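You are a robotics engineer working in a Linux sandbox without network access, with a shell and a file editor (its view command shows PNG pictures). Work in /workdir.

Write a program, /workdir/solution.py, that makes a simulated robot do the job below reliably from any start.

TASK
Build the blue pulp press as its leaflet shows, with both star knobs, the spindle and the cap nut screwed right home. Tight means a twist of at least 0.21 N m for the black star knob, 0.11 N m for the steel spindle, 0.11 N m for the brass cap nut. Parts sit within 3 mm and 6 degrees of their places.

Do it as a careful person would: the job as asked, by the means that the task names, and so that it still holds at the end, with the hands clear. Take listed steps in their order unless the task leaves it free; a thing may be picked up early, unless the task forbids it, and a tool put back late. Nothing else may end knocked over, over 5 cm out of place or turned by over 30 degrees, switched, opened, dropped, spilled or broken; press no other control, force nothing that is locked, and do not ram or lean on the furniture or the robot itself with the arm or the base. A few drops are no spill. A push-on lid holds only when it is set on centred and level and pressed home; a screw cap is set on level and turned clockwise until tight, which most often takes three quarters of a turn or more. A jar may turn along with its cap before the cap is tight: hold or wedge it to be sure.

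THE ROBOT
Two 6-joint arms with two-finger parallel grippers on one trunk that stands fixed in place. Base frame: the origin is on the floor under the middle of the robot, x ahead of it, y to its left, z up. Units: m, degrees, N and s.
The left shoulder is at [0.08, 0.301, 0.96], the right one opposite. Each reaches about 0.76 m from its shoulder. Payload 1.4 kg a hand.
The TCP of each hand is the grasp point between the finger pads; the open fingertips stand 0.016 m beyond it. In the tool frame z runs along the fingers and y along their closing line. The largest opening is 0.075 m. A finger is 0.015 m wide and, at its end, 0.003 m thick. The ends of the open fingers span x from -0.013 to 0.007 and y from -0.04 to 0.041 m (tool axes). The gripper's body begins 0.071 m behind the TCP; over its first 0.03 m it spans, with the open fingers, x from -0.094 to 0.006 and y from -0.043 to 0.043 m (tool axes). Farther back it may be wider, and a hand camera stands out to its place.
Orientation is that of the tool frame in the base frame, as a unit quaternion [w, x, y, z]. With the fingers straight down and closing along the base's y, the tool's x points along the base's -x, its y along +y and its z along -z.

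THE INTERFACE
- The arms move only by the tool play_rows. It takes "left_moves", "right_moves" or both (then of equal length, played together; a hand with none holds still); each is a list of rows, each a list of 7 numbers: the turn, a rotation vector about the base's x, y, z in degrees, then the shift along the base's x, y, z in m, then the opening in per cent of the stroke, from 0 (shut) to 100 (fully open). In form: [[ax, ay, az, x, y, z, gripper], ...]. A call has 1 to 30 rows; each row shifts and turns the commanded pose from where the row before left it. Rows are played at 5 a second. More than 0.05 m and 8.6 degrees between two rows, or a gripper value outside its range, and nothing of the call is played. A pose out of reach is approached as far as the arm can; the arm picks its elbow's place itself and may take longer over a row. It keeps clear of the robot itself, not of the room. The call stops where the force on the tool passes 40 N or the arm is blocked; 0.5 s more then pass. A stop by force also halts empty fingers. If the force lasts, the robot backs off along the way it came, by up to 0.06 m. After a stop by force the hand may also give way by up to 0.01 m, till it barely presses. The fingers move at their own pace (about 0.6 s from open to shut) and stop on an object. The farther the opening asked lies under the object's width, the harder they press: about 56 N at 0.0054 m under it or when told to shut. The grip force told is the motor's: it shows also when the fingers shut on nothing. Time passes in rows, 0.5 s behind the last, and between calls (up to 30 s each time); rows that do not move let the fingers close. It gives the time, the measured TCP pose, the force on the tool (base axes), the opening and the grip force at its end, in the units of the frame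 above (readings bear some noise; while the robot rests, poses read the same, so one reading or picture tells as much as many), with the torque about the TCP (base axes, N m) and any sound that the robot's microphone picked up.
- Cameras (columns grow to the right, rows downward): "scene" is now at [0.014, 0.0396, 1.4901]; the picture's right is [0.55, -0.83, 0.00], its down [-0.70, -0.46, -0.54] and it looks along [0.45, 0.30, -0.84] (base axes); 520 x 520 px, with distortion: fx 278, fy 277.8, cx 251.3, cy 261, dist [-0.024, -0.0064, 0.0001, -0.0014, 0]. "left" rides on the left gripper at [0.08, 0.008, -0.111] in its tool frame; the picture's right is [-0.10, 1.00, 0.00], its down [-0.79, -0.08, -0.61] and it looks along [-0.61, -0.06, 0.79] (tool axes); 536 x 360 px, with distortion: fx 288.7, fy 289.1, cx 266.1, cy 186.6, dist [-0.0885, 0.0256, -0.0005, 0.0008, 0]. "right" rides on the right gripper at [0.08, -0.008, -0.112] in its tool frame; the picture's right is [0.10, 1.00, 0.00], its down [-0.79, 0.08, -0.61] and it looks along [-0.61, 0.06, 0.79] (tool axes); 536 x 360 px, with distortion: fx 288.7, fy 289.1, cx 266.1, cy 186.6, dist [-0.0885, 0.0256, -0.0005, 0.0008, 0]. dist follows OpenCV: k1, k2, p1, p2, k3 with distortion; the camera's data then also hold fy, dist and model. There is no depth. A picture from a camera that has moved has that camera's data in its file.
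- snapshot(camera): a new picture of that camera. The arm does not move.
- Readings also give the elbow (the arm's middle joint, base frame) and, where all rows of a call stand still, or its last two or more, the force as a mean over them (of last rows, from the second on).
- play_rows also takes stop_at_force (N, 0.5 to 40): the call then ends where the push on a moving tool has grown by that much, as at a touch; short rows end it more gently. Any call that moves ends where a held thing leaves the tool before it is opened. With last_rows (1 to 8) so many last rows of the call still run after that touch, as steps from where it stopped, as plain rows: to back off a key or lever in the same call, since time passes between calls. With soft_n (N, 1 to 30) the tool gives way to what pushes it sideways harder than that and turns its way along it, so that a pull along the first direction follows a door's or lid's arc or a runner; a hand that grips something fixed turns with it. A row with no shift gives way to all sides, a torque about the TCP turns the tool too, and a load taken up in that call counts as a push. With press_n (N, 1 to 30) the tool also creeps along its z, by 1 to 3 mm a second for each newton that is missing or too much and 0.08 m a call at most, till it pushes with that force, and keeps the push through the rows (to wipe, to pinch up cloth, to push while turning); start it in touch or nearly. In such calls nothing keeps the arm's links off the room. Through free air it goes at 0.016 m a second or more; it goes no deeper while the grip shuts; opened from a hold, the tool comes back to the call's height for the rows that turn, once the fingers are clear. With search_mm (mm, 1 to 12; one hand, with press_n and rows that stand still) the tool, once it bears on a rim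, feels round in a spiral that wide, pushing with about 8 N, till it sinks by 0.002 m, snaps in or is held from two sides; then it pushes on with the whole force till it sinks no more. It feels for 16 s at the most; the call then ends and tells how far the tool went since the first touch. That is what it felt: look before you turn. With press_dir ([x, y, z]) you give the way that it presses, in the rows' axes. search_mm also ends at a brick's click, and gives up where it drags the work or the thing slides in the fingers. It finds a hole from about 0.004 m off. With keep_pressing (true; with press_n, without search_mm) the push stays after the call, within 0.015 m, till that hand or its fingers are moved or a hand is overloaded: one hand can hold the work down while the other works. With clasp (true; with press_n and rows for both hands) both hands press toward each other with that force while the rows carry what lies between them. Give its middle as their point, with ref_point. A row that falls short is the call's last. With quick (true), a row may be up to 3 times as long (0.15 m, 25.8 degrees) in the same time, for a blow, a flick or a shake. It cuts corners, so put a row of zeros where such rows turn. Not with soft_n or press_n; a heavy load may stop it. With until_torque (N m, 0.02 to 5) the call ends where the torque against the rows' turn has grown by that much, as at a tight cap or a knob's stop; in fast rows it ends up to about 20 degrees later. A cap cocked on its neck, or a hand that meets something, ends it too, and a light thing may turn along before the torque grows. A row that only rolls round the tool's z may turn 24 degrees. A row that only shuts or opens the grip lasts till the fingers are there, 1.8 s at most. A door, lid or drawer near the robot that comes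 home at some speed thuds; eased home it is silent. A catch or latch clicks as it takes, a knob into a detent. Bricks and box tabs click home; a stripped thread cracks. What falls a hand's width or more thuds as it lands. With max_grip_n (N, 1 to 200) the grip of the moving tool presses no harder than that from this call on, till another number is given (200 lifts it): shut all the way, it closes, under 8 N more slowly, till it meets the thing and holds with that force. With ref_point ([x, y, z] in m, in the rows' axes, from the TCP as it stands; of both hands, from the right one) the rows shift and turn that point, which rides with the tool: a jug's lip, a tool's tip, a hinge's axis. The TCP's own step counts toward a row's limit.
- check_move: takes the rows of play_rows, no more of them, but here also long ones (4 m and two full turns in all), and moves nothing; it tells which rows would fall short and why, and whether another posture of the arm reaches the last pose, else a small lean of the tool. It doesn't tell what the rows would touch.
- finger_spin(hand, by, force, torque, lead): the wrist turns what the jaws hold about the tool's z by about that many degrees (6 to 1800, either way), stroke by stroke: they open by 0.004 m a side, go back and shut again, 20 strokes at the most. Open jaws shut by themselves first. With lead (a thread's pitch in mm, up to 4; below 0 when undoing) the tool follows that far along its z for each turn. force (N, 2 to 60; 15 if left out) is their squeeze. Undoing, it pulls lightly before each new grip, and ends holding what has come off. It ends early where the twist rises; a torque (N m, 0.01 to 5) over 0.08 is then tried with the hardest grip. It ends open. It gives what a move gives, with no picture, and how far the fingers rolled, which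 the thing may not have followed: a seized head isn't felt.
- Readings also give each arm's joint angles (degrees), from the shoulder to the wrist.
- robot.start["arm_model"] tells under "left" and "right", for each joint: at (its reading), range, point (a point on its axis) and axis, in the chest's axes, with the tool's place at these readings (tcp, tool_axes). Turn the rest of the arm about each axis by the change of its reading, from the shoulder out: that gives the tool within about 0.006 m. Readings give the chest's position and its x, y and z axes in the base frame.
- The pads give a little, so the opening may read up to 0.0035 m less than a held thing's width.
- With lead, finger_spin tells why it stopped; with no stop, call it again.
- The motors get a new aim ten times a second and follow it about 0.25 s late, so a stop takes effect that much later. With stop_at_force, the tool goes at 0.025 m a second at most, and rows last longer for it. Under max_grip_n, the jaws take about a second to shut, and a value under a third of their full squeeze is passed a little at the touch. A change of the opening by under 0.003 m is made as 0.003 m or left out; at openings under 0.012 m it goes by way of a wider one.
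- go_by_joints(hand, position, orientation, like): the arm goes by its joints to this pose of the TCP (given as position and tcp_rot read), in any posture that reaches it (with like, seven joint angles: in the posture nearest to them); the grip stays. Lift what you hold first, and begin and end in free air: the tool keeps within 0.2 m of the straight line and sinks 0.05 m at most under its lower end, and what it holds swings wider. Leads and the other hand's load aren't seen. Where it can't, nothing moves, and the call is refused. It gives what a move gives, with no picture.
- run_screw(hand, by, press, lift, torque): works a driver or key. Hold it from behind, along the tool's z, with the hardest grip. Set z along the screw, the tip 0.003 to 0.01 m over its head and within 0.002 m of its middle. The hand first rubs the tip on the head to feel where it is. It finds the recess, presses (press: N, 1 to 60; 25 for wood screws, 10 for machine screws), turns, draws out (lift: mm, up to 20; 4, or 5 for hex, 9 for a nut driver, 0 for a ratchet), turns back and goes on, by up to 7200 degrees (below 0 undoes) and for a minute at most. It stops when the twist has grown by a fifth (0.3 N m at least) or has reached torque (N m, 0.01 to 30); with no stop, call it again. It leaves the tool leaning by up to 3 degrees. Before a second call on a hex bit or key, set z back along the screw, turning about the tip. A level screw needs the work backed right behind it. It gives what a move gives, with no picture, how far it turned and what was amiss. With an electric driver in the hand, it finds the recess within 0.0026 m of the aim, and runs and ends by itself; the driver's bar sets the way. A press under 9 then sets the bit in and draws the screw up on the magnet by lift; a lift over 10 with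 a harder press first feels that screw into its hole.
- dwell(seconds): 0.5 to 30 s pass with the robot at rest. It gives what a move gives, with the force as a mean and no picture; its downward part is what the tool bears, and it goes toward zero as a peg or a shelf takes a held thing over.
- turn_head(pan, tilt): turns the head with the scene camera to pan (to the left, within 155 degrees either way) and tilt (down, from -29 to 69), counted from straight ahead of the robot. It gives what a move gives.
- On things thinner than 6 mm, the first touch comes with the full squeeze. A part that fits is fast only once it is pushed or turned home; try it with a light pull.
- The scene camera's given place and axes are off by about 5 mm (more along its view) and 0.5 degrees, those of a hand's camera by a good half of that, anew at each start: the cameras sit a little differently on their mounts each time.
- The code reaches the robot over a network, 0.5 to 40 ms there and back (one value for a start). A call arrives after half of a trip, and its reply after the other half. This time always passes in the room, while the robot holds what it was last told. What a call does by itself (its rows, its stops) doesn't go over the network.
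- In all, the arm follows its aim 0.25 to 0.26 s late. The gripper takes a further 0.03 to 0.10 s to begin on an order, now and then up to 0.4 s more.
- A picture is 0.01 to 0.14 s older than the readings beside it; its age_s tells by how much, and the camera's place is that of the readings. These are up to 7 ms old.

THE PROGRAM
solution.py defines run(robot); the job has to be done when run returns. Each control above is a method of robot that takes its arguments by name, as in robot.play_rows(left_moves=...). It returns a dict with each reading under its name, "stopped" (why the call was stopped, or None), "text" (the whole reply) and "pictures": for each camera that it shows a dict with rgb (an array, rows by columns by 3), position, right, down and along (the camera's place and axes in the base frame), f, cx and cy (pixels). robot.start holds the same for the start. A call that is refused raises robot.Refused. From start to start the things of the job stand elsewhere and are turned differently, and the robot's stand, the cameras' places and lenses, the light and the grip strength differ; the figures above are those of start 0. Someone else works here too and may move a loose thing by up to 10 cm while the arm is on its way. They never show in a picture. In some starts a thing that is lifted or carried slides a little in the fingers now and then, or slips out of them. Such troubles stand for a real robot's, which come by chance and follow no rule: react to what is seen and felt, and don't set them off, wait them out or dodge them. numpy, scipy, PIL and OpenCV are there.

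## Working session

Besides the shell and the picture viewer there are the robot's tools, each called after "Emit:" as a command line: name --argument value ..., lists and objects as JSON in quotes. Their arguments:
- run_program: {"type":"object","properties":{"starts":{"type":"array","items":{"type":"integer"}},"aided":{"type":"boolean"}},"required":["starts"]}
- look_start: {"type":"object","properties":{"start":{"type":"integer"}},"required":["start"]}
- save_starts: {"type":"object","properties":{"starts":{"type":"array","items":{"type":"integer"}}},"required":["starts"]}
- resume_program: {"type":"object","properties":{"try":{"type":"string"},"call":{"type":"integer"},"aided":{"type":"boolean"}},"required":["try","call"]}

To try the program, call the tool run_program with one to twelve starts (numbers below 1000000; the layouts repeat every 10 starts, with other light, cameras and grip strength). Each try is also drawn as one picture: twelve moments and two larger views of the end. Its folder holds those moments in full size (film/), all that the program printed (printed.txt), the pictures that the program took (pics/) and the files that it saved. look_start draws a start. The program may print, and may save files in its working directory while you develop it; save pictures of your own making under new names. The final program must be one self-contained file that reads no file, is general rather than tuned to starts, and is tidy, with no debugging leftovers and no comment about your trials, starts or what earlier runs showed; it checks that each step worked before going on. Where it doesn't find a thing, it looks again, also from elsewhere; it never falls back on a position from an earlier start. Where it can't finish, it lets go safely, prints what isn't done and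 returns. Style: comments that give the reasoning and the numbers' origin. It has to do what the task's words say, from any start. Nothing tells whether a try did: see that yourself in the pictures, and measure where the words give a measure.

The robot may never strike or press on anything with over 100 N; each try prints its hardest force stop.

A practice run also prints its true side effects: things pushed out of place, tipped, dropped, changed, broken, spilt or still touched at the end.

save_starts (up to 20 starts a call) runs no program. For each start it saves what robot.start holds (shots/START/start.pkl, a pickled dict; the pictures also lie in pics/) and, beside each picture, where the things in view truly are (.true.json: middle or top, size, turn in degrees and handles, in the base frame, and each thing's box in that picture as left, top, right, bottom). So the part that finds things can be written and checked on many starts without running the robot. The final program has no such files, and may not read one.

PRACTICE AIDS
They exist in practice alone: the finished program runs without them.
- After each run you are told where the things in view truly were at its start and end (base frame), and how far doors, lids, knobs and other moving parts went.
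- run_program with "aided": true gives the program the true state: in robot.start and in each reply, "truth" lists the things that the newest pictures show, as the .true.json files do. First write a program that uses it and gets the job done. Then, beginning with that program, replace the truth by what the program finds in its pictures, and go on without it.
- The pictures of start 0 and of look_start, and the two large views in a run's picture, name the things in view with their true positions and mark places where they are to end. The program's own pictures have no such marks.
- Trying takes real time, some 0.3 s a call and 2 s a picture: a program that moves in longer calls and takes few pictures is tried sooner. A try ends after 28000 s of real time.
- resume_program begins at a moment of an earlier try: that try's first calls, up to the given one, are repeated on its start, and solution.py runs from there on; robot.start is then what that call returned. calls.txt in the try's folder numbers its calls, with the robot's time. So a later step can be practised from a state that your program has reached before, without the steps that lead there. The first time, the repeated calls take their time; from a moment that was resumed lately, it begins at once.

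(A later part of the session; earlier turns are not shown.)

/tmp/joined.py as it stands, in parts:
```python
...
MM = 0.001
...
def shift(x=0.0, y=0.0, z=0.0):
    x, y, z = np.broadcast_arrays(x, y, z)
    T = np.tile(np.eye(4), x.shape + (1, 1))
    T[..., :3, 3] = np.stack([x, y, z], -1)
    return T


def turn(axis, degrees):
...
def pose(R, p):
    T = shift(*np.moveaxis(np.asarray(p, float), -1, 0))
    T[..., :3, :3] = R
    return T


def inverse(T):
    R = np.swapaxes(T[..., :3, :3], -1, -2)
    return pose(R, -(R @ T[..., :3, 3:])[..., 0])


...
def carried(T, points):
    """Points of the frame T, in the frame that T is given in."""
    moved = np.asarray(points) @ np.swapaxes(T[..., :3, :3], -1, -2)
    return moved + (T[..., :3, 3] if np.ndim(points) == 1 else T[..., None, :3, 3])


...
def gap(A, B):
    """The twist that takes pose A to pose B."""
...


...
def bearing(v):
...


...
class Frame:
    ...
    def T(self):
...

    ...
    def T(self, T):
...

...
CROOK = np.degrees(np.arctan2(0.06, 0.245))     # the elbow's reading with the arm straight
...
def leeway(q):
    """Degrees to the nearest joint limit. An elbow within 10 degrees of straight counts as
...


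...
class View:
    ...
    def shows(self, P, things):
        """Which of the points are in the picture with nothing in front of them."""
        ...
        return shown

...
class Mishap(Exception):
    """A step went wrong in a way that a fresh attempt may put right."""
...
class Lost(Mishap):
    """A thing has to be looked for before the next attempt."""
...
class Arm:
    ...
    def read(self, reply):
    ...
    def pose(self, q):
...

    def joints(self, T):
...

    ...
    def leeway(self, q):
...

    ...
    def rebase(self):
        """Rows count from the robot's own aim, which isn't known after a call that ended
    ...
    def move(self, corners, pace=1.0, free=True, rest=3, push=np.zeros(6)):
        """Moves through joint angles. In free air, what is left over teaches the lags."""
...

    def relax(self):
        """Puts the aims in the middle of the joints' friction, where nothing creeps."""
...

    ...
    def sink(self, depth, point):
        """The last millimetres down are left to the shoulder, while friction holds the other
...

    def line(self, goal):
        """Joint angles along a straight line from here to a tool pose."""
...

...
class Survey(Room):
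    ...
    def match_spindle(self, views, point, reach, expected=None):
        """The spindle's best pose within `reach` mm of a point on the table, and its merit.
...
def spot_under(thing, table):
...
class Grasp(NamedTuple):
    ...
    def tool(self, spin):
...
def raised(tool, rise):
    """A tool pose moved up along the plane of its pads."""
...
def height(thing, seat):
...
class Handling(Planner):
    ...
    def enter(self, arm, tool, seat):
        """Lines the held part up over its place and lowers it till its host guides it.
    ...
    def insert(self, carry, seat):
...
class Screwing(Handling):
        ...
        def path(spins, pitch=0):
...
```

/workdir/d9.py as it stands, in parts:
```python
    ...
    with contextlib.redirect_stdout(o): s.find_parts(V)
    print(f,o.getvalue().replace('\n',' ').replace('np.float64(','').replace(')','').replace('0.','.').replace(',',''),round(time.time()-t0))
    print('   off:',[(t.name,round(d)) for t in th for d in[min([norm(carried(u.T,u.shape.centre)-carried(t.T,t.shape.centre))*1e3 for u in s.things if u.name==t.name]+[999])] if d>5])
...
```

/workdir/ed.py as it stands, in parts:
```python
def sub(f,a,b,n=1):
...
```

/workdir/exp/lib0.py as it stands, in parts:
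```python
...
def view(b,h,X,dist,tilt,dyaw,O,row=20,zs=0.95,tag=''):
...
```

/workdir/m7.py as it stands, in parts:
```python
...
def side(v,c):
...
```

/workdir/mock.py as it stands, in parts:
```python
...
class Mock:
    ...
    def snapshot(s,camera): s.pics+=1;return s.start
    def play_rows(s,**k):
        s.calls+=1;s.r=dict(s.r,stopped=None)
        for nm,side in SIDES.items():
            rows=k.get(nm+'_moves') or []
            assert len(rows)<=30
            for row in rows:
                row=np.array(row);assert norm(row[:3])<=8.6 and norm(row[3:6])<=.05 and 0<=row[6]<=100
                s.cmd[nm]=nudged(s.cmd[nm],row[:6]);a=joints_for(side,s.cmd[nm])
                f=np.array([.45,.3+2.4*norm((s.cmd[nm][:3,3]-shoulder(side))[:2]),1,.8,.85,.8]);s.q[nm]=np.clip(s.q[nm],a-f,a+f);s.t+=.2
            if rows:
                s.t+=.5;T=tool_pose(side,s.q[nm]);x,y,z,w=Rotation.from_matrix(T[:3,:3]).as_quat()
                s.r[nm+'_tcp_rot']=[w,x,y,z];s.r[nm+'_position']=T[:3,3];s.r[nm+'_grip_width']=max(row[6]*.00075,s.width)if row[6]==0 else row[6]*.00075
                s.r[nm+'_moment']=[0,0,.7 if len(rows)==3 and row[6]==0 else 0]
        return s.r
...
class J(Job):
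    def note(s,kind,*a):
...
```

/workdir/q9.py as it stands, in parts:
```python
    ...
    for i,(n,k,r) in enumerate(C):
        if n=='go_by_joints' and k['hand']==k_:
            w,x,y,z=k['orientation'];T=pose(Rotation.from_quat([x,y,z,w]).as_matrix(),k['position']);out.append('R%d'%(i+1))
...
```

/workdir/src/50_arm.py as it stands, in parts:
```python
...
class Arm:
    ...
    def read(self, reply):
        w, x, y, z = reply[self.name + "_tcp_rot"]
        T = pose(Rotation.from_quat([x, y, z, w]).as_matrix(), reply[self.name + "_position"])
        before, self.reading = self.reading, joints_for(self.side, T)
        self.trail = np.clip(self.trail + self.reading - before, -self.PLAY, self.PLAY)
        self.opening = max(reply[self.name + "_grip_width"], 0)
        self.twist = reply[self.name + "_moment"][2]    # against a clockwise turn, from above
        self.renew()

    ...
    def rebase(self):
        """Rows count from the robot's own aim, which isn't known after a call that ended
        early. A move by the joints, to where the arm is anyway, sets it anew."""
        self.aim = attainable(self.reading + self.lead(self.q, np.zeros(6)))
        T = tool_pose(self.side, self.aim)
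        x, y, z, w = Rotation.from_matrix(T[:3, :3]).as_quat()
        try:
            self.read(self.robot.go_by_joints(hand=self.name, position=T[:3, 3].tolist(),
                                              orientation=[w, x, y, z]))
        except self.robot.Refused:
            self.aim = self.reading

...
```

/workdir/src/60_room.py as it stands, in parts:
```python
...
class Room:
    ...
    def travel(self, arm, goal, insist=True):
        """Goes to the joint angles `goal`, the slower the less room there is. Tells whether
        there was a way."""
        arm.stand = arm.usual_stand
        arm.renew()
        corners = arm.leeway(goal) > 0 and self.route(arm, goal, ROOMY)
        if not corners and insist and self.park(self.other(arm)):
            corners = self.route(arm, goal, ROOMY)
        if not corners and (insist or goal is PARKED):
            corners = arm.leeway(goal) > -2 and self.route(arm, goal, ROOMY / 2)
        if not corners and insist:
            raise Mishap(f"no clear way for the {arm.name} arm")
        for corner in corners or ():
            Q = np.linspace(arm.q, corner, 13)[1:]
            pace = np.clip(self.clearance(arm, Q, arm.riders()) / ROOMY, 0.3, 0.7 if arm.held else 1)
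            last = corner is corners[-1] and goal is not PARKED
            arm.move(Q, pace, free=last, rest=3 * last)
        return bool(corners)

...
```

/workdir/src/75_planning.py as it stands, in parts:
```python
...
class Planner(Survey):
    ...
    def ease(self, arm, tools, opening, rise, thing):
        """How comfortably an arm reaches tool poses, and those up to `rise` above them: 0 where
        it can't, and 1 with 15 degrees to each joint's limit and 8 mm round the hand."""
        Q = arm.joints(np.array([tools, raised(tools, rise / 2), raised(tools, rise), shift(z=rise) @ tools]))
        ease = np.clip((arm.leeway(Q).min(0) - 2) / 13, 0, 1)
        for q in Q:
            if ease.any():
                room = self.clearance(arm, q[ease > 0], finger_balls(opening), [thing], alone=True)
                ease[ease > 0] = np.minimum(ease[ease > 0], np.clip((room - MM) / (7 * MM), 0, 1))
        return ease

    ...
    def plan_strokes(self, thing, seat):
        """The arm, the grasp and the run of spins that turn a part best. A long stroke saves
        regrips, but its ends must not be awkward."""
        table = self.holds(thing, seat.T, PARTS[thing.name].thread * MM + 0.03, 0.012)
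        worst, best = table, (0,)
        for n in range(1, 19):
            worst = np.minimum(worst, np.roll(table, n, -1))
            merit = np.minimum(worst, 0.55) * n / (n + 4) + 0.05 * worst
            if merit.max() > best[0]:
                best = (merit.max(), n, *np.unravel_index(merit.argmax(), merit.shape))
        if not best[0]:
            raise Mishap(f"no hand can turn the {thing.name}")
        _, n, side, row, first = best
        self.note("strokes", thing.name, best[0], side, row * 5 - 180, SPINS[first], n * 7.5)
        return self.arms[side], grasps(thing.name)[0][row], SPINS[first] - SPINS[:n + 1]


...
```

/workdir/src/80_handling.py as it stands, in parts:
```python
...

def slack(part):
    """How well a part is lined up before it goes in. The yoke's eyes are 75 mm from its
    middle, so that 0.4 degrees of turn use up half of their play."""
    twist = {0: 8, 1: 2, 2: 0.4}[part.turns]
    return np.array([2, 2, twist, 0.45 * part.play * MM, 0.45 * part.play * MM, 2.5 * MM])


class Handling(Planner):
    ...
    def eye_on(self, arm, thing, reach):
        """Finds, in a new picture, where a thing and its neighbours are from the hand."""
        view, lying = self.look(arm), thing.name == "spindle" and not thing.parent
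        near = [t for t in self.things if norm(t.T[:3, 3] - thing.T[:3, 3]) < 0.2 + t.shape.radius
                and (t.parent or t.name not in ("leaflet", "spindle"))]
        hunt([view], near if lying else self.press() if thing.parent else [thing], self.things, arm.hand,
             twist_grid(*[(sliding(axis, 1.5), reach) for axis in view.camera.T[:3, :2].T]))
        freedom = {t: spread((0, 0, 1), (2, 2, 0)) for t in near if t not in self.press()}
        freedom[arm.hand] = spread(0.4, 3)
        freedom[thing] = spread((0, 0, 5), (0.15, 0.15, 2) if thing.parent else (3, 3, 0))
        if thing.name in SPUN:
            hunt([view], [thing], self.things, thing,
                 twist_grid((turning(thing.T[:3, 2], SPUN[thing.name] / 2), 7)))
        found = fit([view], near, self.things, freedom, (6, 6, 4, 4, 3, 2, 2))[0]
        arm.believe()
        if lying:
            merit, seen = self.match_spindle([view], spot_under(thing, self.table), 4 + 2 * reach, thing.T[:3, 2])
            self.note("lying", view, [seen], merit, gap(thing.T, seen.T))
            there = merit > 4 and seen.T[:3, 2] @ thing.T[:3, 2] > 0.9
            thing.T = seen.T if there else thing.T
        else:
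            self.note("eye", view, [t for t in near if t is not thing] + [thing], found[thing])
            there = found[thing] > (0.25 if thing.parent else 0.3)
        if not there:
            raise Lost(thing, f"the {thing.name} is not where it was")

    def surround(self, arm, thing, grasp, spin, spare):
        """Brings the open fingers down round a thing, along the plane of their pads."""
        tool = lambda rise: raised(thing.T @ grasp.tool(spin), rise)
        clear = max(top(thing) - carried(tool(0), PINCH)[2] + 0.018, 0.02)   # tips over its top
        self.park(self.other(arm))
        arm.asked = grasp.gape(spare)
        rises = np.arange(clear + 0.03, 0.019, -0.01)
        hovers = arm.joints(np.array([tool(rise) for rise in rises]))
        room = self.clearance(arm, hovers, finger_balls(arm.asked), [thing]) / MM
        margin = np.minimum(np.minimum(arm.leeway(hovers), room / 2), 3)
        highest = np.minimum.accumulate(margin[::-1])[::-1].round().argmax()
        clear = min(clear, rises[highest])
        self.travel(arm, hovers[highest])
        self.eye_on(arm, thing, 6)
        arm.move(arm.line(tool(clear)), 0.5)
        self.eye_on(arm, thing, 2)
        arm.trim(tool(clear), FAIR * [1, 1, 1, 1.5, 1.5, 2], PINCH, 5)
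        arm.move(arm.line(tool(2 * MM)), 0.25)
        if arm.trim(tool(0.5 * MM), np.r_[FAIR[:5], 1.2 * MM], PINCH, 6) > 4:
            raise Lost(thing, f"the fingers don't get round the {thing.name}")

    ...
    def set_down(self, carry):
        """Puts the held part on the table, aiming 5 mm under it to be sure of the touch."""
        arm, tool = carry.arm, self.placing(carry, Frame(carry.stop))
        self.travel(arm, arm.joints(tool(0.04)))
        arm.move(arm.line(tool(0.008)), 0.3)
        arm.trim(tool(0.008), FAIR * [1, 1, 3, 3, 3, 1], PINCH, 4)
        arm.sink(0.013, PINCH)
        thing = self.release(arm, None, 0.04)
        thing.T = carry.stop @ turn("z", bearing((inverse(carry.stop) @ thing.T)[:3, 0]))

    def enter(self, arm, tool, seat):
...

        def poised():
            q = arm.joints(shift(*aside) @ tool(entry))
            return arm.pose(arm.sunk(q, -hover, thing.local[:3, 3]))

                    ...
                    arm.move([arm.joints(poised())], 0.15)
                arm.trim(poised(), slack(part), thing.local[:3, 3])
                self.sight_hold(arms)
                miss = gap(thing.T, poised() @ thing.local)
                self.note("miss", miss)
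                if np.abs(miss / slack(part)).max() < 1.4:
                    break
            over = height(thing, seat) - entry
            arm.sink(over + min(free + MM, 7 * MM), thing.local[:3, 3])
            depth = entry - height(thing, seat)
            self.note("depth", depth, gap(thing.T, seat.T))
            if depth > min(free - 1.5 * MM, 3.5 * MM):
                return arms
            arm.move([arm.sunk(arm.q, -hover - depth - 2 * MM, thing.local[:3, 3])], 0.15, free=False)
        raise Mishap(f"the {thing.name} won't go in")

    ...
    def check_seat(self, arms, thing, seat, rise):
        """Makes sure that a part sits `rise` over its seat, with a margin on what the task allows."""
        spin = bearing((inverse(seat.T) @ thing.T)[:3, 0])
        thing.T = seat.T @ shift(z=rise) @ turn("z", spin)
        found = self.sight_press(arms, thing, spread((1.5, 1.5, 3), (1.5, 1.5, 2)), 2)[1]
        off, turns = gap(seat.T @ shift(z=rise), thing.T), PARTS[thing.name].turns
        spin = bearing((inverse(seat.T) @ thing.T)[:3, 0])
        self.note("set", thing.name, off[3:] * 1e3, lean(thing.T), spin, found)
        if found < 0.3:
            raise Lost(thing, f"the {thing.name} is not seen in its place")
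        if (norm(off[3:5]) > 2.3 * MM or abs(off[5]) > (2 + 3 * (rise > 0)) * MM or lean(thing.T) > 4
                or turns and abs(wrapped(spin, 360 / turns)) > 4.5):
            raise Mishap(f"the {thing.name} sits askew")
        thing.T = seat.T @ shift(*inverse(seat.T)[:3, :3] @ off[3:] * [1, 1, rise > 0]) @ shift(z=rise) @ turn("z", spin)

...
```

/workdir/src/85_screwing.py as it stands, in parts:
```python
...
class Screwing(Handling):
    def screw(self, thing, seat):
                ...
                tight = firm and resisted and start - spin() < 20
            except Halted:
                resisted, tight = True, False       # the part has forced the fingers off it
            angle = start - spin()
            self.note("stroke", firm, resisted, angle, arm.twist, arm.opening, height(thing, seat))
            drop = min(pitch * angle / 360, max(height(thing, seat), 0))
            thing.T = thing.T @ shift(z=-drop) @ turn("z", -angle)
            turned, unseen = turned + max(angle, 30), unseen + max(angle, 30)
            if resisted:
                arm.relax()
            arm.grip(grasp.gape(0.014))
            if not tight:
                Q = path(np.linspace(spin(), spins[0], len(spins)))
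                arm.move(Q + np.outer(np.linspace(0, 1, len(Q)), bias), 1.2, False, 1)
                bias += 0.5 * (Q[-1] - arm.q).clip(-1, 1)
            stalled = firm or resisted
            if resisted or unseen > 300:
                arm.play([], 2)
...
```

```bash
cd /workdir; cat ed.py; cat sl.py; python3 sl.py 2>&1 | tail -20; sed -n 1,175p src/40_vision.py
```

```text
def sub(f,a,b,n=1):
    import glob
    f=glob.glob('/workdir/src/'+f+'*')[0] if f[0].isdigit() else '/workdir/'+f
    s=open(f).read();assert s.count(a)==n,(f,a,s.count(a));open(f,'w').write(s.replace(a,b))
from off import *
tot=0
for f in sorted(glob.glob('runs/0[12]*/calls.pkl')):
    try:C=load(f)['calls']
    except Exception as e: continue
    for i,(n,k,r) in enumerate(C):
        tx=r.get('text','')
        if 'left the tool' in (r.get('stopped') or '') or 'thud' in tx:
            s='left' if 'left_moves' in k else 'right'
            print(f[5:17],i,(r.get('stopped') or '')[:70],'z',r[s+'_position'][2],'w',r[s+'_grip_width'],'before',C[i-1][2].get(s+'_grip_width'),[l[:60] for l in tx.split('\n') if 'thud' in l])
020_start30/ 240 stopped in row 1 (left hand): the held thing left the tool; the comman z 0.7796 w 0.0211 before 0.063 []
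020_start30/ 1442 stopped in row 27 (left hand): the held thing left the tool; the comma z 0.922 w 0.0256 before 0.0326 []
020_start30/ 1490 stopped in row 25 (left hand): the held thing left the tool; the comma z 0.926 w 0.0061 before 0.0326 []
020_start30/ 1589 stopped in row 23 (left hand): the held thing left the tool; the comma z 0.921 w 0.0 before 0.032 []
020_start30/ 1648 stopped in row 25 (left hand): the held thing left the tool; the comma z 0.9225 w 0.0 before 0.0323 []
020_start30/ 1658 stopped in row 22 (left hand): the held thing left the tool; the comma z 0.9238 w 0.0 before 0.0323 []
020_start32/ 1159  z 0.9175 w 0.0305 before 0.0307 ['heard: thud, thud, thud, thud']
020_start32/ 1163 stopped in row 13 (right hand): the held thing left the tool; the comm z 0.9329 w 0.0 before 0.0302 []
020_start34/ 787 stopped in row 12 (left hand): the held thing left the tool; the comma z 0.9383 w 0.0 before 0.0314 []
020_start35/ 491 stopped in row 7 (right hand): the held thing left the tool; the comma z 0.887 w 0.0169 before None ['heard: thud']
020_start38/ 684 stopped in row 12 (right hand): the held thing left the tool; the comm z 0.9367 w 0.0007 before 0.0314 []
023_start40/ 807 stopped in row 5 (left hand): the held thing left the tool; the comman z 0.8698 w 0.0 before None []
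023_start49/ 576 stopped in row 6 (left hand): the held thing left the tool; the comman z 0.9829 w 0.0 before 0.005 []
024_start50/ 471 stopped in row 6 (left hand): the held thing left the tool; the comman z 0.8557 w 0.0 before 0.0192 []
024_start56/ 1261 stopped in row 26 (left hand): the held thing left the tool; the comma z 0.9779 w 0.0 before 0.0249 []


# --------------------------------------------------------------------------- pictures

class View:
    """A picture, the frame of its camera, and the hands and arms that stood in its way."""

    def __init__(self, picture, camera, hands, balls):
        self.rgb, self.camera, self.hands, self.balls = picture["rgb"], camera, hands, balls
        self.focal = np.array([picture["f"], picture["fy"]])
        self.middle = np.array([picture["cx"], picture["cy"]])
        self.lens = picture["dist"]
        self.size = np.array(self.rgb.shape[1::-1])
        self.slope = slopes(self.rgb)

    @property
    def eye(self):
        return self.camera.T[:3, 3]

    def project(self, P):
        """Pixels of points; those behind the camera or far aside land outside the picture."""
        C = carried(inverse(self.camera.T), P)
        xy = C[..., :2] / np.maximum(C[..., 2:], 1e-6)
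        x, y, rr = xy[..., 0], xy[..., 1], np.square(xy).sum(-1)
        k1, k2, p1, p2, k3 = self.lens
        bent = (xy * (1 + rr * (k1 + rr * (k2 + rr * k3)))[..., None]
                + np.stack([2 * p1 * x * y + p2 * (rr + 2 * x * x),
                            2 * p2 * x * y + p1 * (rr + 2 * y * y)], -1))
        return np.where((rr < 2.2)[..., None], bent * self.focal + self.middle, -99.0)

    def inside(self, uv):
        return ((uv > 3) & (uv < self.size - 4)).all(-1)

    def shows(self, P, things):
        """Which of the points are in the picture with nothing in front of them."""
        shown = self.inside(self.project(P))
        shown[shown] = in_sight(P[shown], self.eye, self.hands + list(things), self.balls)
        return shown

    def edges(self, thing, things):
        """A thing's visible edge points, their pixels, the normals there, and how much each
        counts: samples that lie within 3 px of each other tell nothing new."""
        T = thing.T
        P, tangent = thing.shape.edges(carried(inverse(T), self.eye))
        P, tangent = carried(T, P), tangent @ T[:3, :3].T
        shown = self.shows(P, things)
        P, tangent = P[shown], tangent[shown]
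        uv = self.project(P)
        along = (self.project(P + 0.1 * EDGE_STEP * tangent) - uv) * 10
        return P, uv, unit(along)[:, ::-1] * [-1, 1], np.minimum(norm(along) / 3, 1)

    def contrast(self, uv, normal):
        """The colour's slope across and along the expected edges."""
        gx, gy = (sampled(g, uv) for g in self.slope)
        nx, ny = normal[..., :1], normal[..., 1:]
        return norm(gx * nx + gy * ny), norm(gx * ny - gy * nx)

    def match(self, uv, normal, reach):
        """Offset to the best edge within `reach` px along each normal, and its clearness."""
        offsets = np.arange(-reach, reach + 0.01, 0.5)
        a, b = self.contrast(uv[:, None] + offsets[:, None] * normal[:, None], normal[:, None])
        peak = np.zeros(a.shape, bool)
        peak[:, 1:-1] = (a[:, 1:-1] > a[:, :-2]) & (a[:, 1:-1] >= a[:, 2:])
        merit = (peak & (a > 1.5 * b)) * np.minimum(a, CLEAR_EDGE)
        merit = merit * np.exp(-2 * (offsets / reach) ** 2)
        i, j = np.arange(len(uv)), merit.argmax(1).clip(1, len(offsets) - 2)
        before, top, after = a[i, j - 1], a[i, j], a[i, j + 1]
        summit = 0.25 * (before - after) / np.minimum(before - 2 * top + after, -1e-9)
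        found = merit[i, j] > 0
        return (np.where(found, offsets[j] + summit, 0),
                found * np.clip((top - FAINT_EDGE) / (CLEAR_EDGE - FAINT_EDGE), 0, 1))


# Slopes as a share of the local brightness for each px: the cameras' grain stays under the
# first figure, and the outline of a white part on the white table reaches about half the second.
FAINT_EDGE, CLEAR_EDGE = 0.02, 0.09


def slopes(rgb):
    smooth = cv2.GaussianBlur(rgb.astype(np.float32), (0, 0), 0.7)
    level = cv2.GaussianBlur(smooth.mean(2), (0, 0), 3)[..., None] + 30
    return [cv2.Scharr(smooth, -1, *d) / (32 * level) for d in ((1, 0), (0, 1))]


def sampled(image, uv):
    """An image's values at a table of pixels."""
    return cv2.remap(image, uv.astype(np.float32), None, cv2.INTER_LINEAR)


def in_sight(P, eye, things, balls):
    clear = (passing(P, eye, balls[:, :3]) > balls[:, 3]).all(1)
    for thing in things:
        clear[clear] = ~thing.hides(P[clear], eye)
    return clear


def spread(turns=(0, 0, 0), shifts=(0, 0, 0)):
    """How far a frame may be off: one column of twist for each unit of its prior."""
    return np.diag(np.r_[np.broadcast_to(turns, 3), np.broadcast_to(shifts, 3) * MM])


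def fit(views, subjects, things, freedom, reaches=(8, 8, 5, 5, 3, 3, 2, 2)):
    """Moves the frames in `freedom` till the subjects' edges lie on those of the pictures.

    `things` may hide them. Returns the share of each subject's edges that was found, the
    length of edge in view (in samples), and each frame's remaining covariance.
    """
    ends = np.cumsum([A.shape[1] for A in freedom.values()])
    blocks = {frame: slice(end - A.shape[1], end)
              for (frame, A), end in zip(freedom.items(), ends)}
    state = np.zeros(ends[-1])
    for reach in reaches:
        rows, offsets, weights = [np.zeros((0, len(state)))], [[]], [[]]
        found, in_view = dict.fromkeys(subjects, 0), dict.fromkeys(subjects, 1e-9)
        for view, thing in itertools.product(views, subjects):
            P, uv, normal, share = view.edges(thing, things)
            if len(P) == 0:
                continue
            offset, clear = view.match(uv, normal, reach)
            found[thing] += share @ ((np.abs(offset) < 1) * np.minimum(4 * clear, 1))
            in_view[thing] += share.sum()
            pull = np.stack([((view.project(P + 1e-5 * e) - uv) * normal).sum(1) / 1e-5
                             for e in np.eye(3)], 1)
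            J = np.zeros((len(P), len(state)))
            for sign, chain in ((1, thing.chain()), (-1, view.camera.chain())):
                for frame in (f for f in chain if f in freedom):
                    lever = np.radians(np.cross(P - frame.T[:3, 3], pull))
                    J[:, blocks[frame]] += sign * np.c_[lever, pull] @ freedom[frame]
            rows.append(J), offsets.append(offset), weights.append(share * clear)
        J, offset, weight = map(np.concatenate, (rows, offsets, weights))
        step = np.zeros(len(state))
        for _ in range(4):
            w = weight / (1 + ((offset - J @ step) / (reach / 4)) ** 2)
            information = J.T @ (J * w[:, None]) + np.eye(len(state))
            step = np.linalg.solve(information, J.T @ (w * offset) - state)
        state += step
        changes = {f: inverse(f.T) @ nudged(f.T, A @ step[blocks[f]]) for f, A in freedom.items()}
        for frame, change in changes.items():
            frame.local = squared(frame.local @ change)
    doubt = np.linalg.inv(information)
    return ({t: found[t] / in_view[t] for t in subjects}, in_view,
            {f: A @ doubt[blocks[f], blocks[f]] @ A.T for f, A in freedom.items()})


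def hunt(views, subjects, things, frame, twists):
    """Gives `frame` the one of many small twists that lays most edges on the pictures'. The
    largest has to gain 8 clear samples, so that grain alone moves nothing."""
    motions = nudged(frame.T, twists) @ inverse(frame.T)
    size = norm(twists / np.diag(spread(1, 1))) ** 2
    merit = -4 * CLEAR_EDGE * size / size.max()
    for view in views:
        riding = frame in view.camera.chain()
        for thing in subjects:
            P, _, normal, share = view.edges(thing, things)
            every = max(1, len(P) // 120)
            if len(P):
                uv = view.project(carried(inverse(motions) if riding else motions, P[::every]))
                a, b = view.contrast(uv, normal[None, ::every])
                merit += every * np.clip(a - b, 0, CLEAR_EDGE / 2) @ share[::every]
    frame.T = nudged(frame.T, twists[merit.argmax()])


def twist_grid(*directions):
    """All sums of multiples: each direction is (twist, how many times either way)."""
    counts = grid(*[np.arange(-n, n + 1) for _, n in directions])
    return sum(np.outer(c, twist) for c, (twist, _) in zip(counts, directions))


def turning(axis, degrees, about=np.zeros(3)):
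    """A small turn as a twist; `about` is its centre, from the frame's origin."""
    return degrees * np.r_[axis, np.radians(np.cross(about, axis))]


def sliding(axis, mm):
    return np.r_[0, 0, 0, np.asarray(axis) * mm * MM]
```

```bash
cd /workdir; cp -r src old/src_024; cat > /tmp/e1.py <<'E'
import sys;sys.path.insert(0,'/workdir')
from ed import sub
sub('75','''        it can't, and 1 with 15 degrees to each joint's limit and 8 mm round the hand."""
        Q = arm.joints(np.array([tools, raised(tools, rise / 2), raised(tools, rise), shift(z=rise) @ tools]))
        ease = np.clip((arm.leeway(Q).min(0) - 2) / 13, 0, 1)
''','''        it can't, and 1 with 15 degrees to each joint's limit and 8 mm round the hand. The elbow
        gets more: near full stretch it opens by a degree for each mm that the goal is off."""
        Q = arm.joints(np.array([tools, raised(tools, rise / 2), raised(tools, rise), shift(z=rise) @ tools]))
        bend = Q[..., 2] - arm.offset[2] - CROOK
        ease = np.minimum((arm.leeway(Q) - 2) / 13, (bend - 12) / 24).min(0).clip(0, 1)
''')
sub('75','np.minimum(worst, 0.55) * n','np.minimum(worst, 0.7) * n')
sub('50','''        self.opening = max(''','''        self.posture = reply[self.name + "_joint angles"]
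        self.opening = max(''')
sub('50','''        """Rows count from the robot's own aim, which isn't known after a call that ended
        early. A move by the joints, to where the arm is anyway, sets it anew."""''','''        """Rows count from the robot's own aim, which isn't known after a call that ended early,
        and drifts by some mm over many calls. A move by the joints, to where the arm is
        anyway, sets it anew."""''')
sub('50','''orientation=[w, x, y, z]))''','''orientation=[w, x, y, z], like=list(self.posture)))''')
sub('60','''        for corner in corners or ():
''','''        if corners and arm.asked and not arm.held:
            arm.rebase()
        for corner in corners or ():
''')
sub('80','''            raise Lost(thing, f"the fingers don't get round the {thing.name}")''','''            raise Mishap(f"the fingers don't get round the {thing.name}")''')
sub('80','''        if lying:
            merit, seen = self.match_spindle([view], spot_under(thing, self.table), 4 + 2 * reach, thing.T[:3, 2])
            self.note("lying", view, [seen], merit, gap(thing.T, seen.T))
            there = merit > 4 and seen.T[:3, 2] @ thing.T[:3, 2] > 0.9
            thing.T = seen.T if there else thing.T
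        else:
            self.note("eye", view, [t for t in near if t is not thing] + [thing], found[thing])
            there = found[thing] > (0.25 if thing.parent else 0.3)
        if not there:
''','''        others = [t for t in self.things if t is not thing]
        shown = view.shows(carried(thing.T, thing.shape.skin), others).mean()
        if lying:
            merit, seen = self.match_spindle([view], spot_under(thing, self.table), 4 + 2 * reach, thing.T[:3, 2])
            self.note("lying", view, [seen], merit, shown, gap(thing.T, seen.T))
            there = merit > 4 and seen.T[:3, 2] @ thing.T[:3, 2] > 0.9
            if there and shown > 0.4:
                thing.T = seen.T @ turn("z", spin_of(thing, seen.T))    # its roll doesn't show
        else:
            self.note("eye", view, [t for t in near if t is not thing] + [thing], found[thing], shown)
            there = found[thing] > (0.25 if thing.parent else 0.3)
        # Of a part that is largely hidden, one picture proves nothing.
        if not there and shown > (0.7 if lying else 0.3):
''')
sub('80','''def slack(part):''','''def spin_of(thing, T):
    """Degrees by which a thing is turned about its axis from the pose T."""
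    return bearing((inverse(T) @ thing.T)[:3, 0])


def slack(part):''')
sub('80','bearing((inverse(carry.stop) @ thing.T)[:3, 0])','spin_of(thing, carry.stop)')
sub('80','bearing((inverse(seat.T) @ thing.T)[:3, 0])','spin_of(thing, seat.T)',2)
sub('85','bearing((inverse(seat.T) @ thing.T)[:3, 0])','spin_of(thing, seat.T)',2)
sub('80','''            arm.sink(over + min(free + MM, 7 * MM), thing.local[:3, 3])
            depth = entry - height(thing, seat)
            self.note("depth", depth, gap(thing.T, seat.T))
            if depth > min(free - 1.5 * MM, 3.5 * MM):
                return arms
''','''            arm.sink(over + plunge, thing.local[:3, 3])
            self.note("depth", entry - height(thing, seat), gap(thing.T, seat.T))
            if MM < entry - height(thing, seat) < enough:
                # It is past the rim, but the shoulder's arc has it rubbing on one side.
                arm.move(arm.line(shift(*aside) @ tool(entry - plunge - MM)), 0.1, free=False)
                self.note("depth", entry - height(thing, seat), gap(thing.T, seat.T))
            depth = entry - height(thing, seat)
            if depth > enough:
                return arms
''')
sub('80','''
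        def poised():''','''        plunge, enough = min(free + MM, 7 * MM), min(free - 1.5 * MM, 3.5 * MM)

        def poised():''')
sub('85','''            if resisted:
                arm.relax()''','''            if firm or resisted:
                arm.relax()''')
E
python3 /tmp/e1.py; python3 - <<'E'
import re
s=open('/workdir/mock.py').read()
if 'go_by_joints' not in s:
    s=s.replace("    def play_rows(s,**k):","""    def go_by_joints(s,hand,position,orientation,like=None):
        w,x,y,z=orientation;s.cmd[hand]=pose(Rotation.from_quat([x,y,z,w]).as_matrix(),position);s.calls+=1;return dict(s.r)
    def play_rows(s,**k):""")
    open('/workdir/mock.py','w').write(s)
E
(python3 mock.py 0 1 2 3 4 > /tmp/m1.txt 2>&1 &) ; python3 mock.py 5 6 7 8 9 > /tmp/m2.txt 2>&1; sleep 20; cat /tmp/m1.txt /tmp/m2.txt | sed 's/np.float64//g'
```

```text
layout 0
pla cup 0.9 0 -25 60.0 292.5 True | pla dish 0.82 0 -15 120.0 120.0 True | pla disc 0.54 0 10 330.0 82.5 True | pla basket 1.0 0 25 15.0 0.0 True | pla ram 1.0 0 25 30.0 15.0 True | pla pillar 1.0 0 25 7.5 37.5 True | pla pillar 1.0 0 25 15.0 30.0 True | pla yoke 1.0 0 25 187.5 7.5 True | pla knob 0.99 0 25 0.0 15.0 True | str knob 0.61 0 5 97.5 135.0 | pla knob 0.98 0 35 0.0 0.0 True | str knob 0.61 0 15 112.5 135.0 | pla spindle 0.58 0 -45 180.0 120.0 True | str spindle 0.62 0 25 300.0 135.0 | pla wheel 1.0 0 25 0.0 112.5 True | pla nut 0.87 0 35 45.0 165.0 True | str nut 0.62 0 30 202.5 135.0 |   t 1627 calls 748 pics 166 cpu 49
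layout 1
pla cup 0.95 0 40 112.5 75.0 True | pla dish 0.9 1 20 90.0 90.0 True | pla disc 0.54 1 10 180.0 97.5 True | pla basket 0.99 1 25 127.5 165.0 True | pla ram 0.86 0 45 82.5 15.0 True | pla pillar 0.83 1 45 135.0 97.5 True | pla pillar 0.95 1 45 75.0 75.0 True | pla yoke 0.89 1 30 172.5 172.5 True | pla knob 0.93 1 35 30.0 157.5 True | str knob 0.57 1 35 180.0 120.0 | pla knob 0.93 1 30 37.5 150.0 True | str knob 0.61 1 25 172.5 135.0 | sta 0.0 0.34 0.78 | pla spindle 0.41 1 -85 195.0 180.0 False | pla spindle 0.78 0 55 15.0 45.0 True | str spindle 0.62 1 40 180.0 135.0 | pla wheel 1.0 1 30 0.0 270.0 True | pla nut 0.9 1 25 52.5 277.5 True | str nut 0.62 1 55 345.0 135.0 |   t 1643 calls 739 pics 169 cpu 42
layout 2
RAKE spindle [ 9. 91. 30.  8. 76. 99.] [-11. -54.  -6.] [-22.  20.   0.] | AGAIN spindle | RAKE spindle [ 9. 90. 34.  2. 68. 82.] [-10. -51.  -7.] [-23.  19.   1.] | AGAIN spindle | sta -1 0.19 0.77 | pla spindle 0.12 1 210 195.0 180.0 False | pla cup 0.96 0 35 127.5 82.5 True | pla dish 0.62 0 40 67.5 67.5 True | sta 0.44 0.39 0.44 | pla disc 0.44 1 25 90.0 90.0 True | pla basket 0.87 1 45 135.0 82.5 True | pla ram 0.86 0 50 60.0 112.5 True | pla pillar 0.92 1 50 60.0 120.0 True | pla pillar 0.98 1 35 22.5 105.0 True | pla yoke 0.75 1 45 157.5 157.5 True | pla knob 0.83 1 50 60.0 150.0 True | str knob 0.52 0 65 112.5 112.5 | pla knob 0.87 1 40 22.5 157.5 True | str knob 0.55 1 40 165.0 112.5 | pla spindle 0.78 0 55 15.0 52.5 True | str spindle 0.6 1 60 172.5 120.0 | pla wheel 0.95 1 45 22.5 270.0 True | pla nut 0.85 1 40 60.0 270.0 True | str nut 0.59 1 60 330.0 112.5 |   t 1740 calls 811 pics 176 cpu 87
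layout 3
pla cup 0.99 0 35 82.5 90.0 True | pla dish 0.82 0 30 60.0 60.0 True | pla disc 0.5 1 15 172.5 75.0 True | pla basket 0.86 0 45 22.5 82.5 True | pla ram 0.95 0 40 112.5 352.5 True | pla pillar 0.97 0 40 7.5 60.0 True | pla pillar 1.0 1 30 82.5 97.5 True | pla yoke 0.83 1 35 345.0 165.0 True | pla knob 0.88 1 45 22.5 157.5 True | str knob 0.54 0 55 120.0 127.5 | pla knob 0.92 1 30 15.0 157.5 True | str knob 0.59 1 30 172.5 127.5 | sta 0.0 0.35 0.78 | pla spindle 0.43 1 180 187.5 157.5 False | pla spindle 0.78 0 55 30.0 247.5 True | str spindle 0.61 1 60 7.5 135.0 | pla wheel 0.97 1 40 82.5 262.5 True | pla nut 0.88 1 30 7.5 277.5 True | str nut 0.61 1 60 337.5 127.5 |   t 1661 calls 740 pics 169 cpu 39
layout 4
pla cup 0.87 0 40 82.5 90.0 True | pla dish 0.87 0 25 52.5 52.5 True | sta 0.44 0.4 0.47 | pla disc 0.44 1 25 142.5 82.5 True | pla basket 0.89 0 35 45.0 82.5 True | pla ram 0.97 0 40 75.0 30.0 True | pla pillar 0.92 1 50 52.5 127.5 True | pla pillar 0.99 1 35 45.0 105.0 True | pla yoke 0.83 1 45 352.5 172.5 True | pla knob 0.83 1 45 0.0 157.5 True | str knob 0.55 0 35 112.5 105.0 | pla knob 0.92 1 35 30.0 157.5 True | str knob 0.57 1 30 172.5 112.5 | sta 0.36 0.46 0.78 | pla spindle 0.75 1 180 210.0 202.5 False | pla spindle 0.77 1 60 7.5 270.0 True | str spindle 0.6 1 55 0.0 120.0 | pla wheel 0.97 1 40 30.0 232.5 True | pla nut 0.86 1 40 75.0 240.0 True | str nut 0.6 1 65 292.5 120.0 |   t 1706 calls 791 pics 171 cpu 42
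layout 5
pla cup 0.99 0 35 112.5 90.0 True | pla dish 0.69 0 30 15.0 15.0 True | pla disc 0.47 1 20 142.5 82.5 True | pla basket 0.9 0 35 52.5 82.5 True | pla ram 0.98 0 35 105.0 22.5 True | pla pillar 0.86 1 45 127.5 127.5 True | pla pillar 0.99 1 30 52.5 112.5 True | pla yoke 0.84 1 35 157.5 157.5 True | pla knob 0.87 1 45 30.0 157.5 True | str knob 0.56 0 35 120.0 112.5 | pla knob 0.93 1 35 0.0 157.5 True | str knob 0.58 1 30 172.5 120.0 | sta 0.0 0.47 0.78 | pla spindle 0.78 1 185 150.0 157.5 False | pla spindle 0.78 0 50 352.5 60.0 True | str spindle 0.61 1 60 187.5 127.5 | pla wheel 0.97 1 40 30.0 255.0 True | pla nut 0.87 1 35 22.5 255.0 True | str nut 0.6 1 55 307.5 112.5 |   t 1673 calls 764 pics 171 cpu 51
layout 6
sta -1 0.21 0.75 | pla spindle 0.17 1 135 345.0 0.0 False | pla cup 0.99 0 35 30.0 90.0 True | pla dish 0.85 0 5 120.0 120.0 True | pla disc 0.54 0 10 352.5 90.0 True | pla basket 1.0 0 25 22.5 15.0 True | pla ram 1.0 0 25 90.0 45.0 True | pla pillar 0.82 0 45 30.0 45.0 True | pla pillar 0.99 0 35 0.0 52.5 True | pla yoke 0.92 0 30 7.5 7.5 True | pla knob 0.58 0 45 15.0 22.5 True | str knob 0.61 0 25 142.5 135.0 | pla knob 0.88 0 45 22.5 22.5 True | str knob 0.57 0 30 112.5 105.0 | pla spindle 0.75 1 65 345.0 120.0 True | str spindle 0.62 0 40 135.0 135.0 | pla wheel 0.86 1 55 60.0 195.0 True | pla nut 0.69 1 50 105.0 195.0 True | str nut 0.61 0 45 195.0 127.5 |   t 1678 calls 753 pics 170 cpu 44
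layout 7
pla cup 0.9 0 35 90.0 90.0 True | pla dish 0.86 0 20 82.5 82.5 True | pla disc 0.47 0 20 7.5 82.5 True | pla basket 0.95 0 25 7.5 45.0 True | pla ram 1.0 0 30 112.5 22.5 True | pla pillar 0.82 0 45 37.5 45.0 True | pla pillar 0.98 1 35 52.5 120.0 True | pla yoke 0.84 0 45 7.5 7.5 True | pla knob 0.8 1 50 52.5 150.0 True | str knob 0.58 0 30 127.5 120.0 | pla knob 0.91 1 40 0.0 157.5 True | str knob 0.55 1 40 180.0 120.0 | sta 0.0 0.42 0.78 | pla spindle 0.62 1 185 150.0 165.0 False | pla spindle 0.76 1 60 345.0 105.0 True | str spindle 0.61 0 50 120.0 120.0 | pla wheel 0.95 1 45 45.0 202.5 True | pla nut 0.84 1 45 45.0 202.5 True | str nut 0.6 0 60 195.0 120.0 |   t 1685 calls 765 pics 169 cpu 47
layout 8
sta -1 0.29 0.75 | pla spindle 0.32 1 -55 195.0 180.0 False | pla cup 0.84 0 35 67.5 67.5 True | pla dish 0.61 1 30 45.0 45.0 True | pla disc 0.47 1 20 90.0 75.0 True | pla basket 0.85 1 50 135.0 82.5 True | pla ram 0.74 0 60 97.5 112.5 True | pla pillar 0.95 1 45 67.5 120.0 True | pla pillar 0.99 1 35 52.5 105.0 True | pla yoke 0.75 1 35 322.5 142.5 True | pla knob 0.85 1 45 7.5 157.5 True | str knob 0.52 1 45 165.0 97.5 | pla knob 0.87 1 40 30.0 157.5 True | str knob 0.56 1 40 165.0 127.5 | pla spindle 0.74 1 65 15.0 262.5 True | str spindle 0.61 1 60 352.5 127.5 | pla wheel 0.97 1 40 7.5 240.0 True | pla nut 0.87 1 35 67.5 240.0 True | str nut 0.6 1 60 300.0 120.0 |   t 1706 calls 768 pics 169 cpu 42
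layout 9
RAKE wheel [ 13.  94.  28.  -0. 101. -92.] [  5. -22.  11.] [-13.  27.   0.] | AGAIN wheel | RAKE wheel [-1. 86. 30. 22. 90. 74.] [-19.   3.   5.] [-45.   2.  -1.] | AGAIN wheel | sta -1 0.47 1.0 | pla wheel 0.61 0 55 15.0 307.5 False | pla cup 0.95 0 30 0.0 97.5 True | pla dish 0.92 0 0 82.5 82.5 True | pla disc 0.53 0 10 112.5 97.5 True | pla basket 1.0 0 25 7.5 0.0 True | pla ram 1.0 0 25 22.5 7.5 True | pla pillar 1.0 0 25 0.0 30.0 True | pla pillar 1.0 0 30 0.0 45.0 True | pla yoke 1.0 0 25 7.5 7.5 True | pla knob 0.82 0 40 7.5 7.5 True | str knob 0.61 0 5 112.5 135.0 | pla knob 0.49 0 50 37.5 30.0 True | str knob 0.6 0 25 97.5 120.0 | sta 0.0 0.44 0.78 | pla spindle 0.71 0 185 172.5 157.5 False | pla spindle 0.75 0 65 15.0 22.5 True | str spindle 0.62 0 25 112.5 135.0 | pla wheel 1.0 0 25 30.0 217.5 True | pla nut 0.87 0 35 30.0 232.5 True | str nut 0.62 0 55 300.0 135.0 |   t 1763 calls 795 pics 176 cpu 71
```

```bash
cd /workdir; diff -r old/src_024 src | grep -c '^[<>]'; grep -n "spin_of\|plunge\|rebase()" src/*.py | cut -c1-140
```

```text
60
src/50_arm.py:107:                self.rebase()
src/50_arm.py:111:                self.rebase()
src/60_room.py:135:            arm.rebase()
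src/80_handling.py:13:def spin_of(thing, T):
src/80_handling.py:52:                thing.T = seen.T @ turn("z", spin_of(thing, seen.T))    # its roll doesn't show
src/80_handling.py:232:        thing.T = carry.stop @ turn("z", spin_of(thing, carry.stop))
src/80_handling.py:240:        plunge, enough = min(free + MM, 7 * MM), min(free - 1.5 * MM, 3.5 * MM)
src/80_handling.py:266:            arm.sink(over + plunge, thing.local[:3, 3])
src/80_handling.py:270:                arm.move(arm.line(shift(*aside) @ tool(entry - plunge - MM)), 0.1, free=False)
src/80_handling.py:297:        spin = spin_of(thing, seat.T)
src/80_handling.py:301:        spin = spin_of(thing, seat.T)
src/85_screwing.py:20:        self.surround(arm, thing, grasp, spins[0] - spin_of(thing, seat.T), 0.014)
src/85_screwing.py:69:                thing.T = seat.T @ shift(z=height(thing, seat)) @ turn("z", spin_of(thing, seat.T))
```

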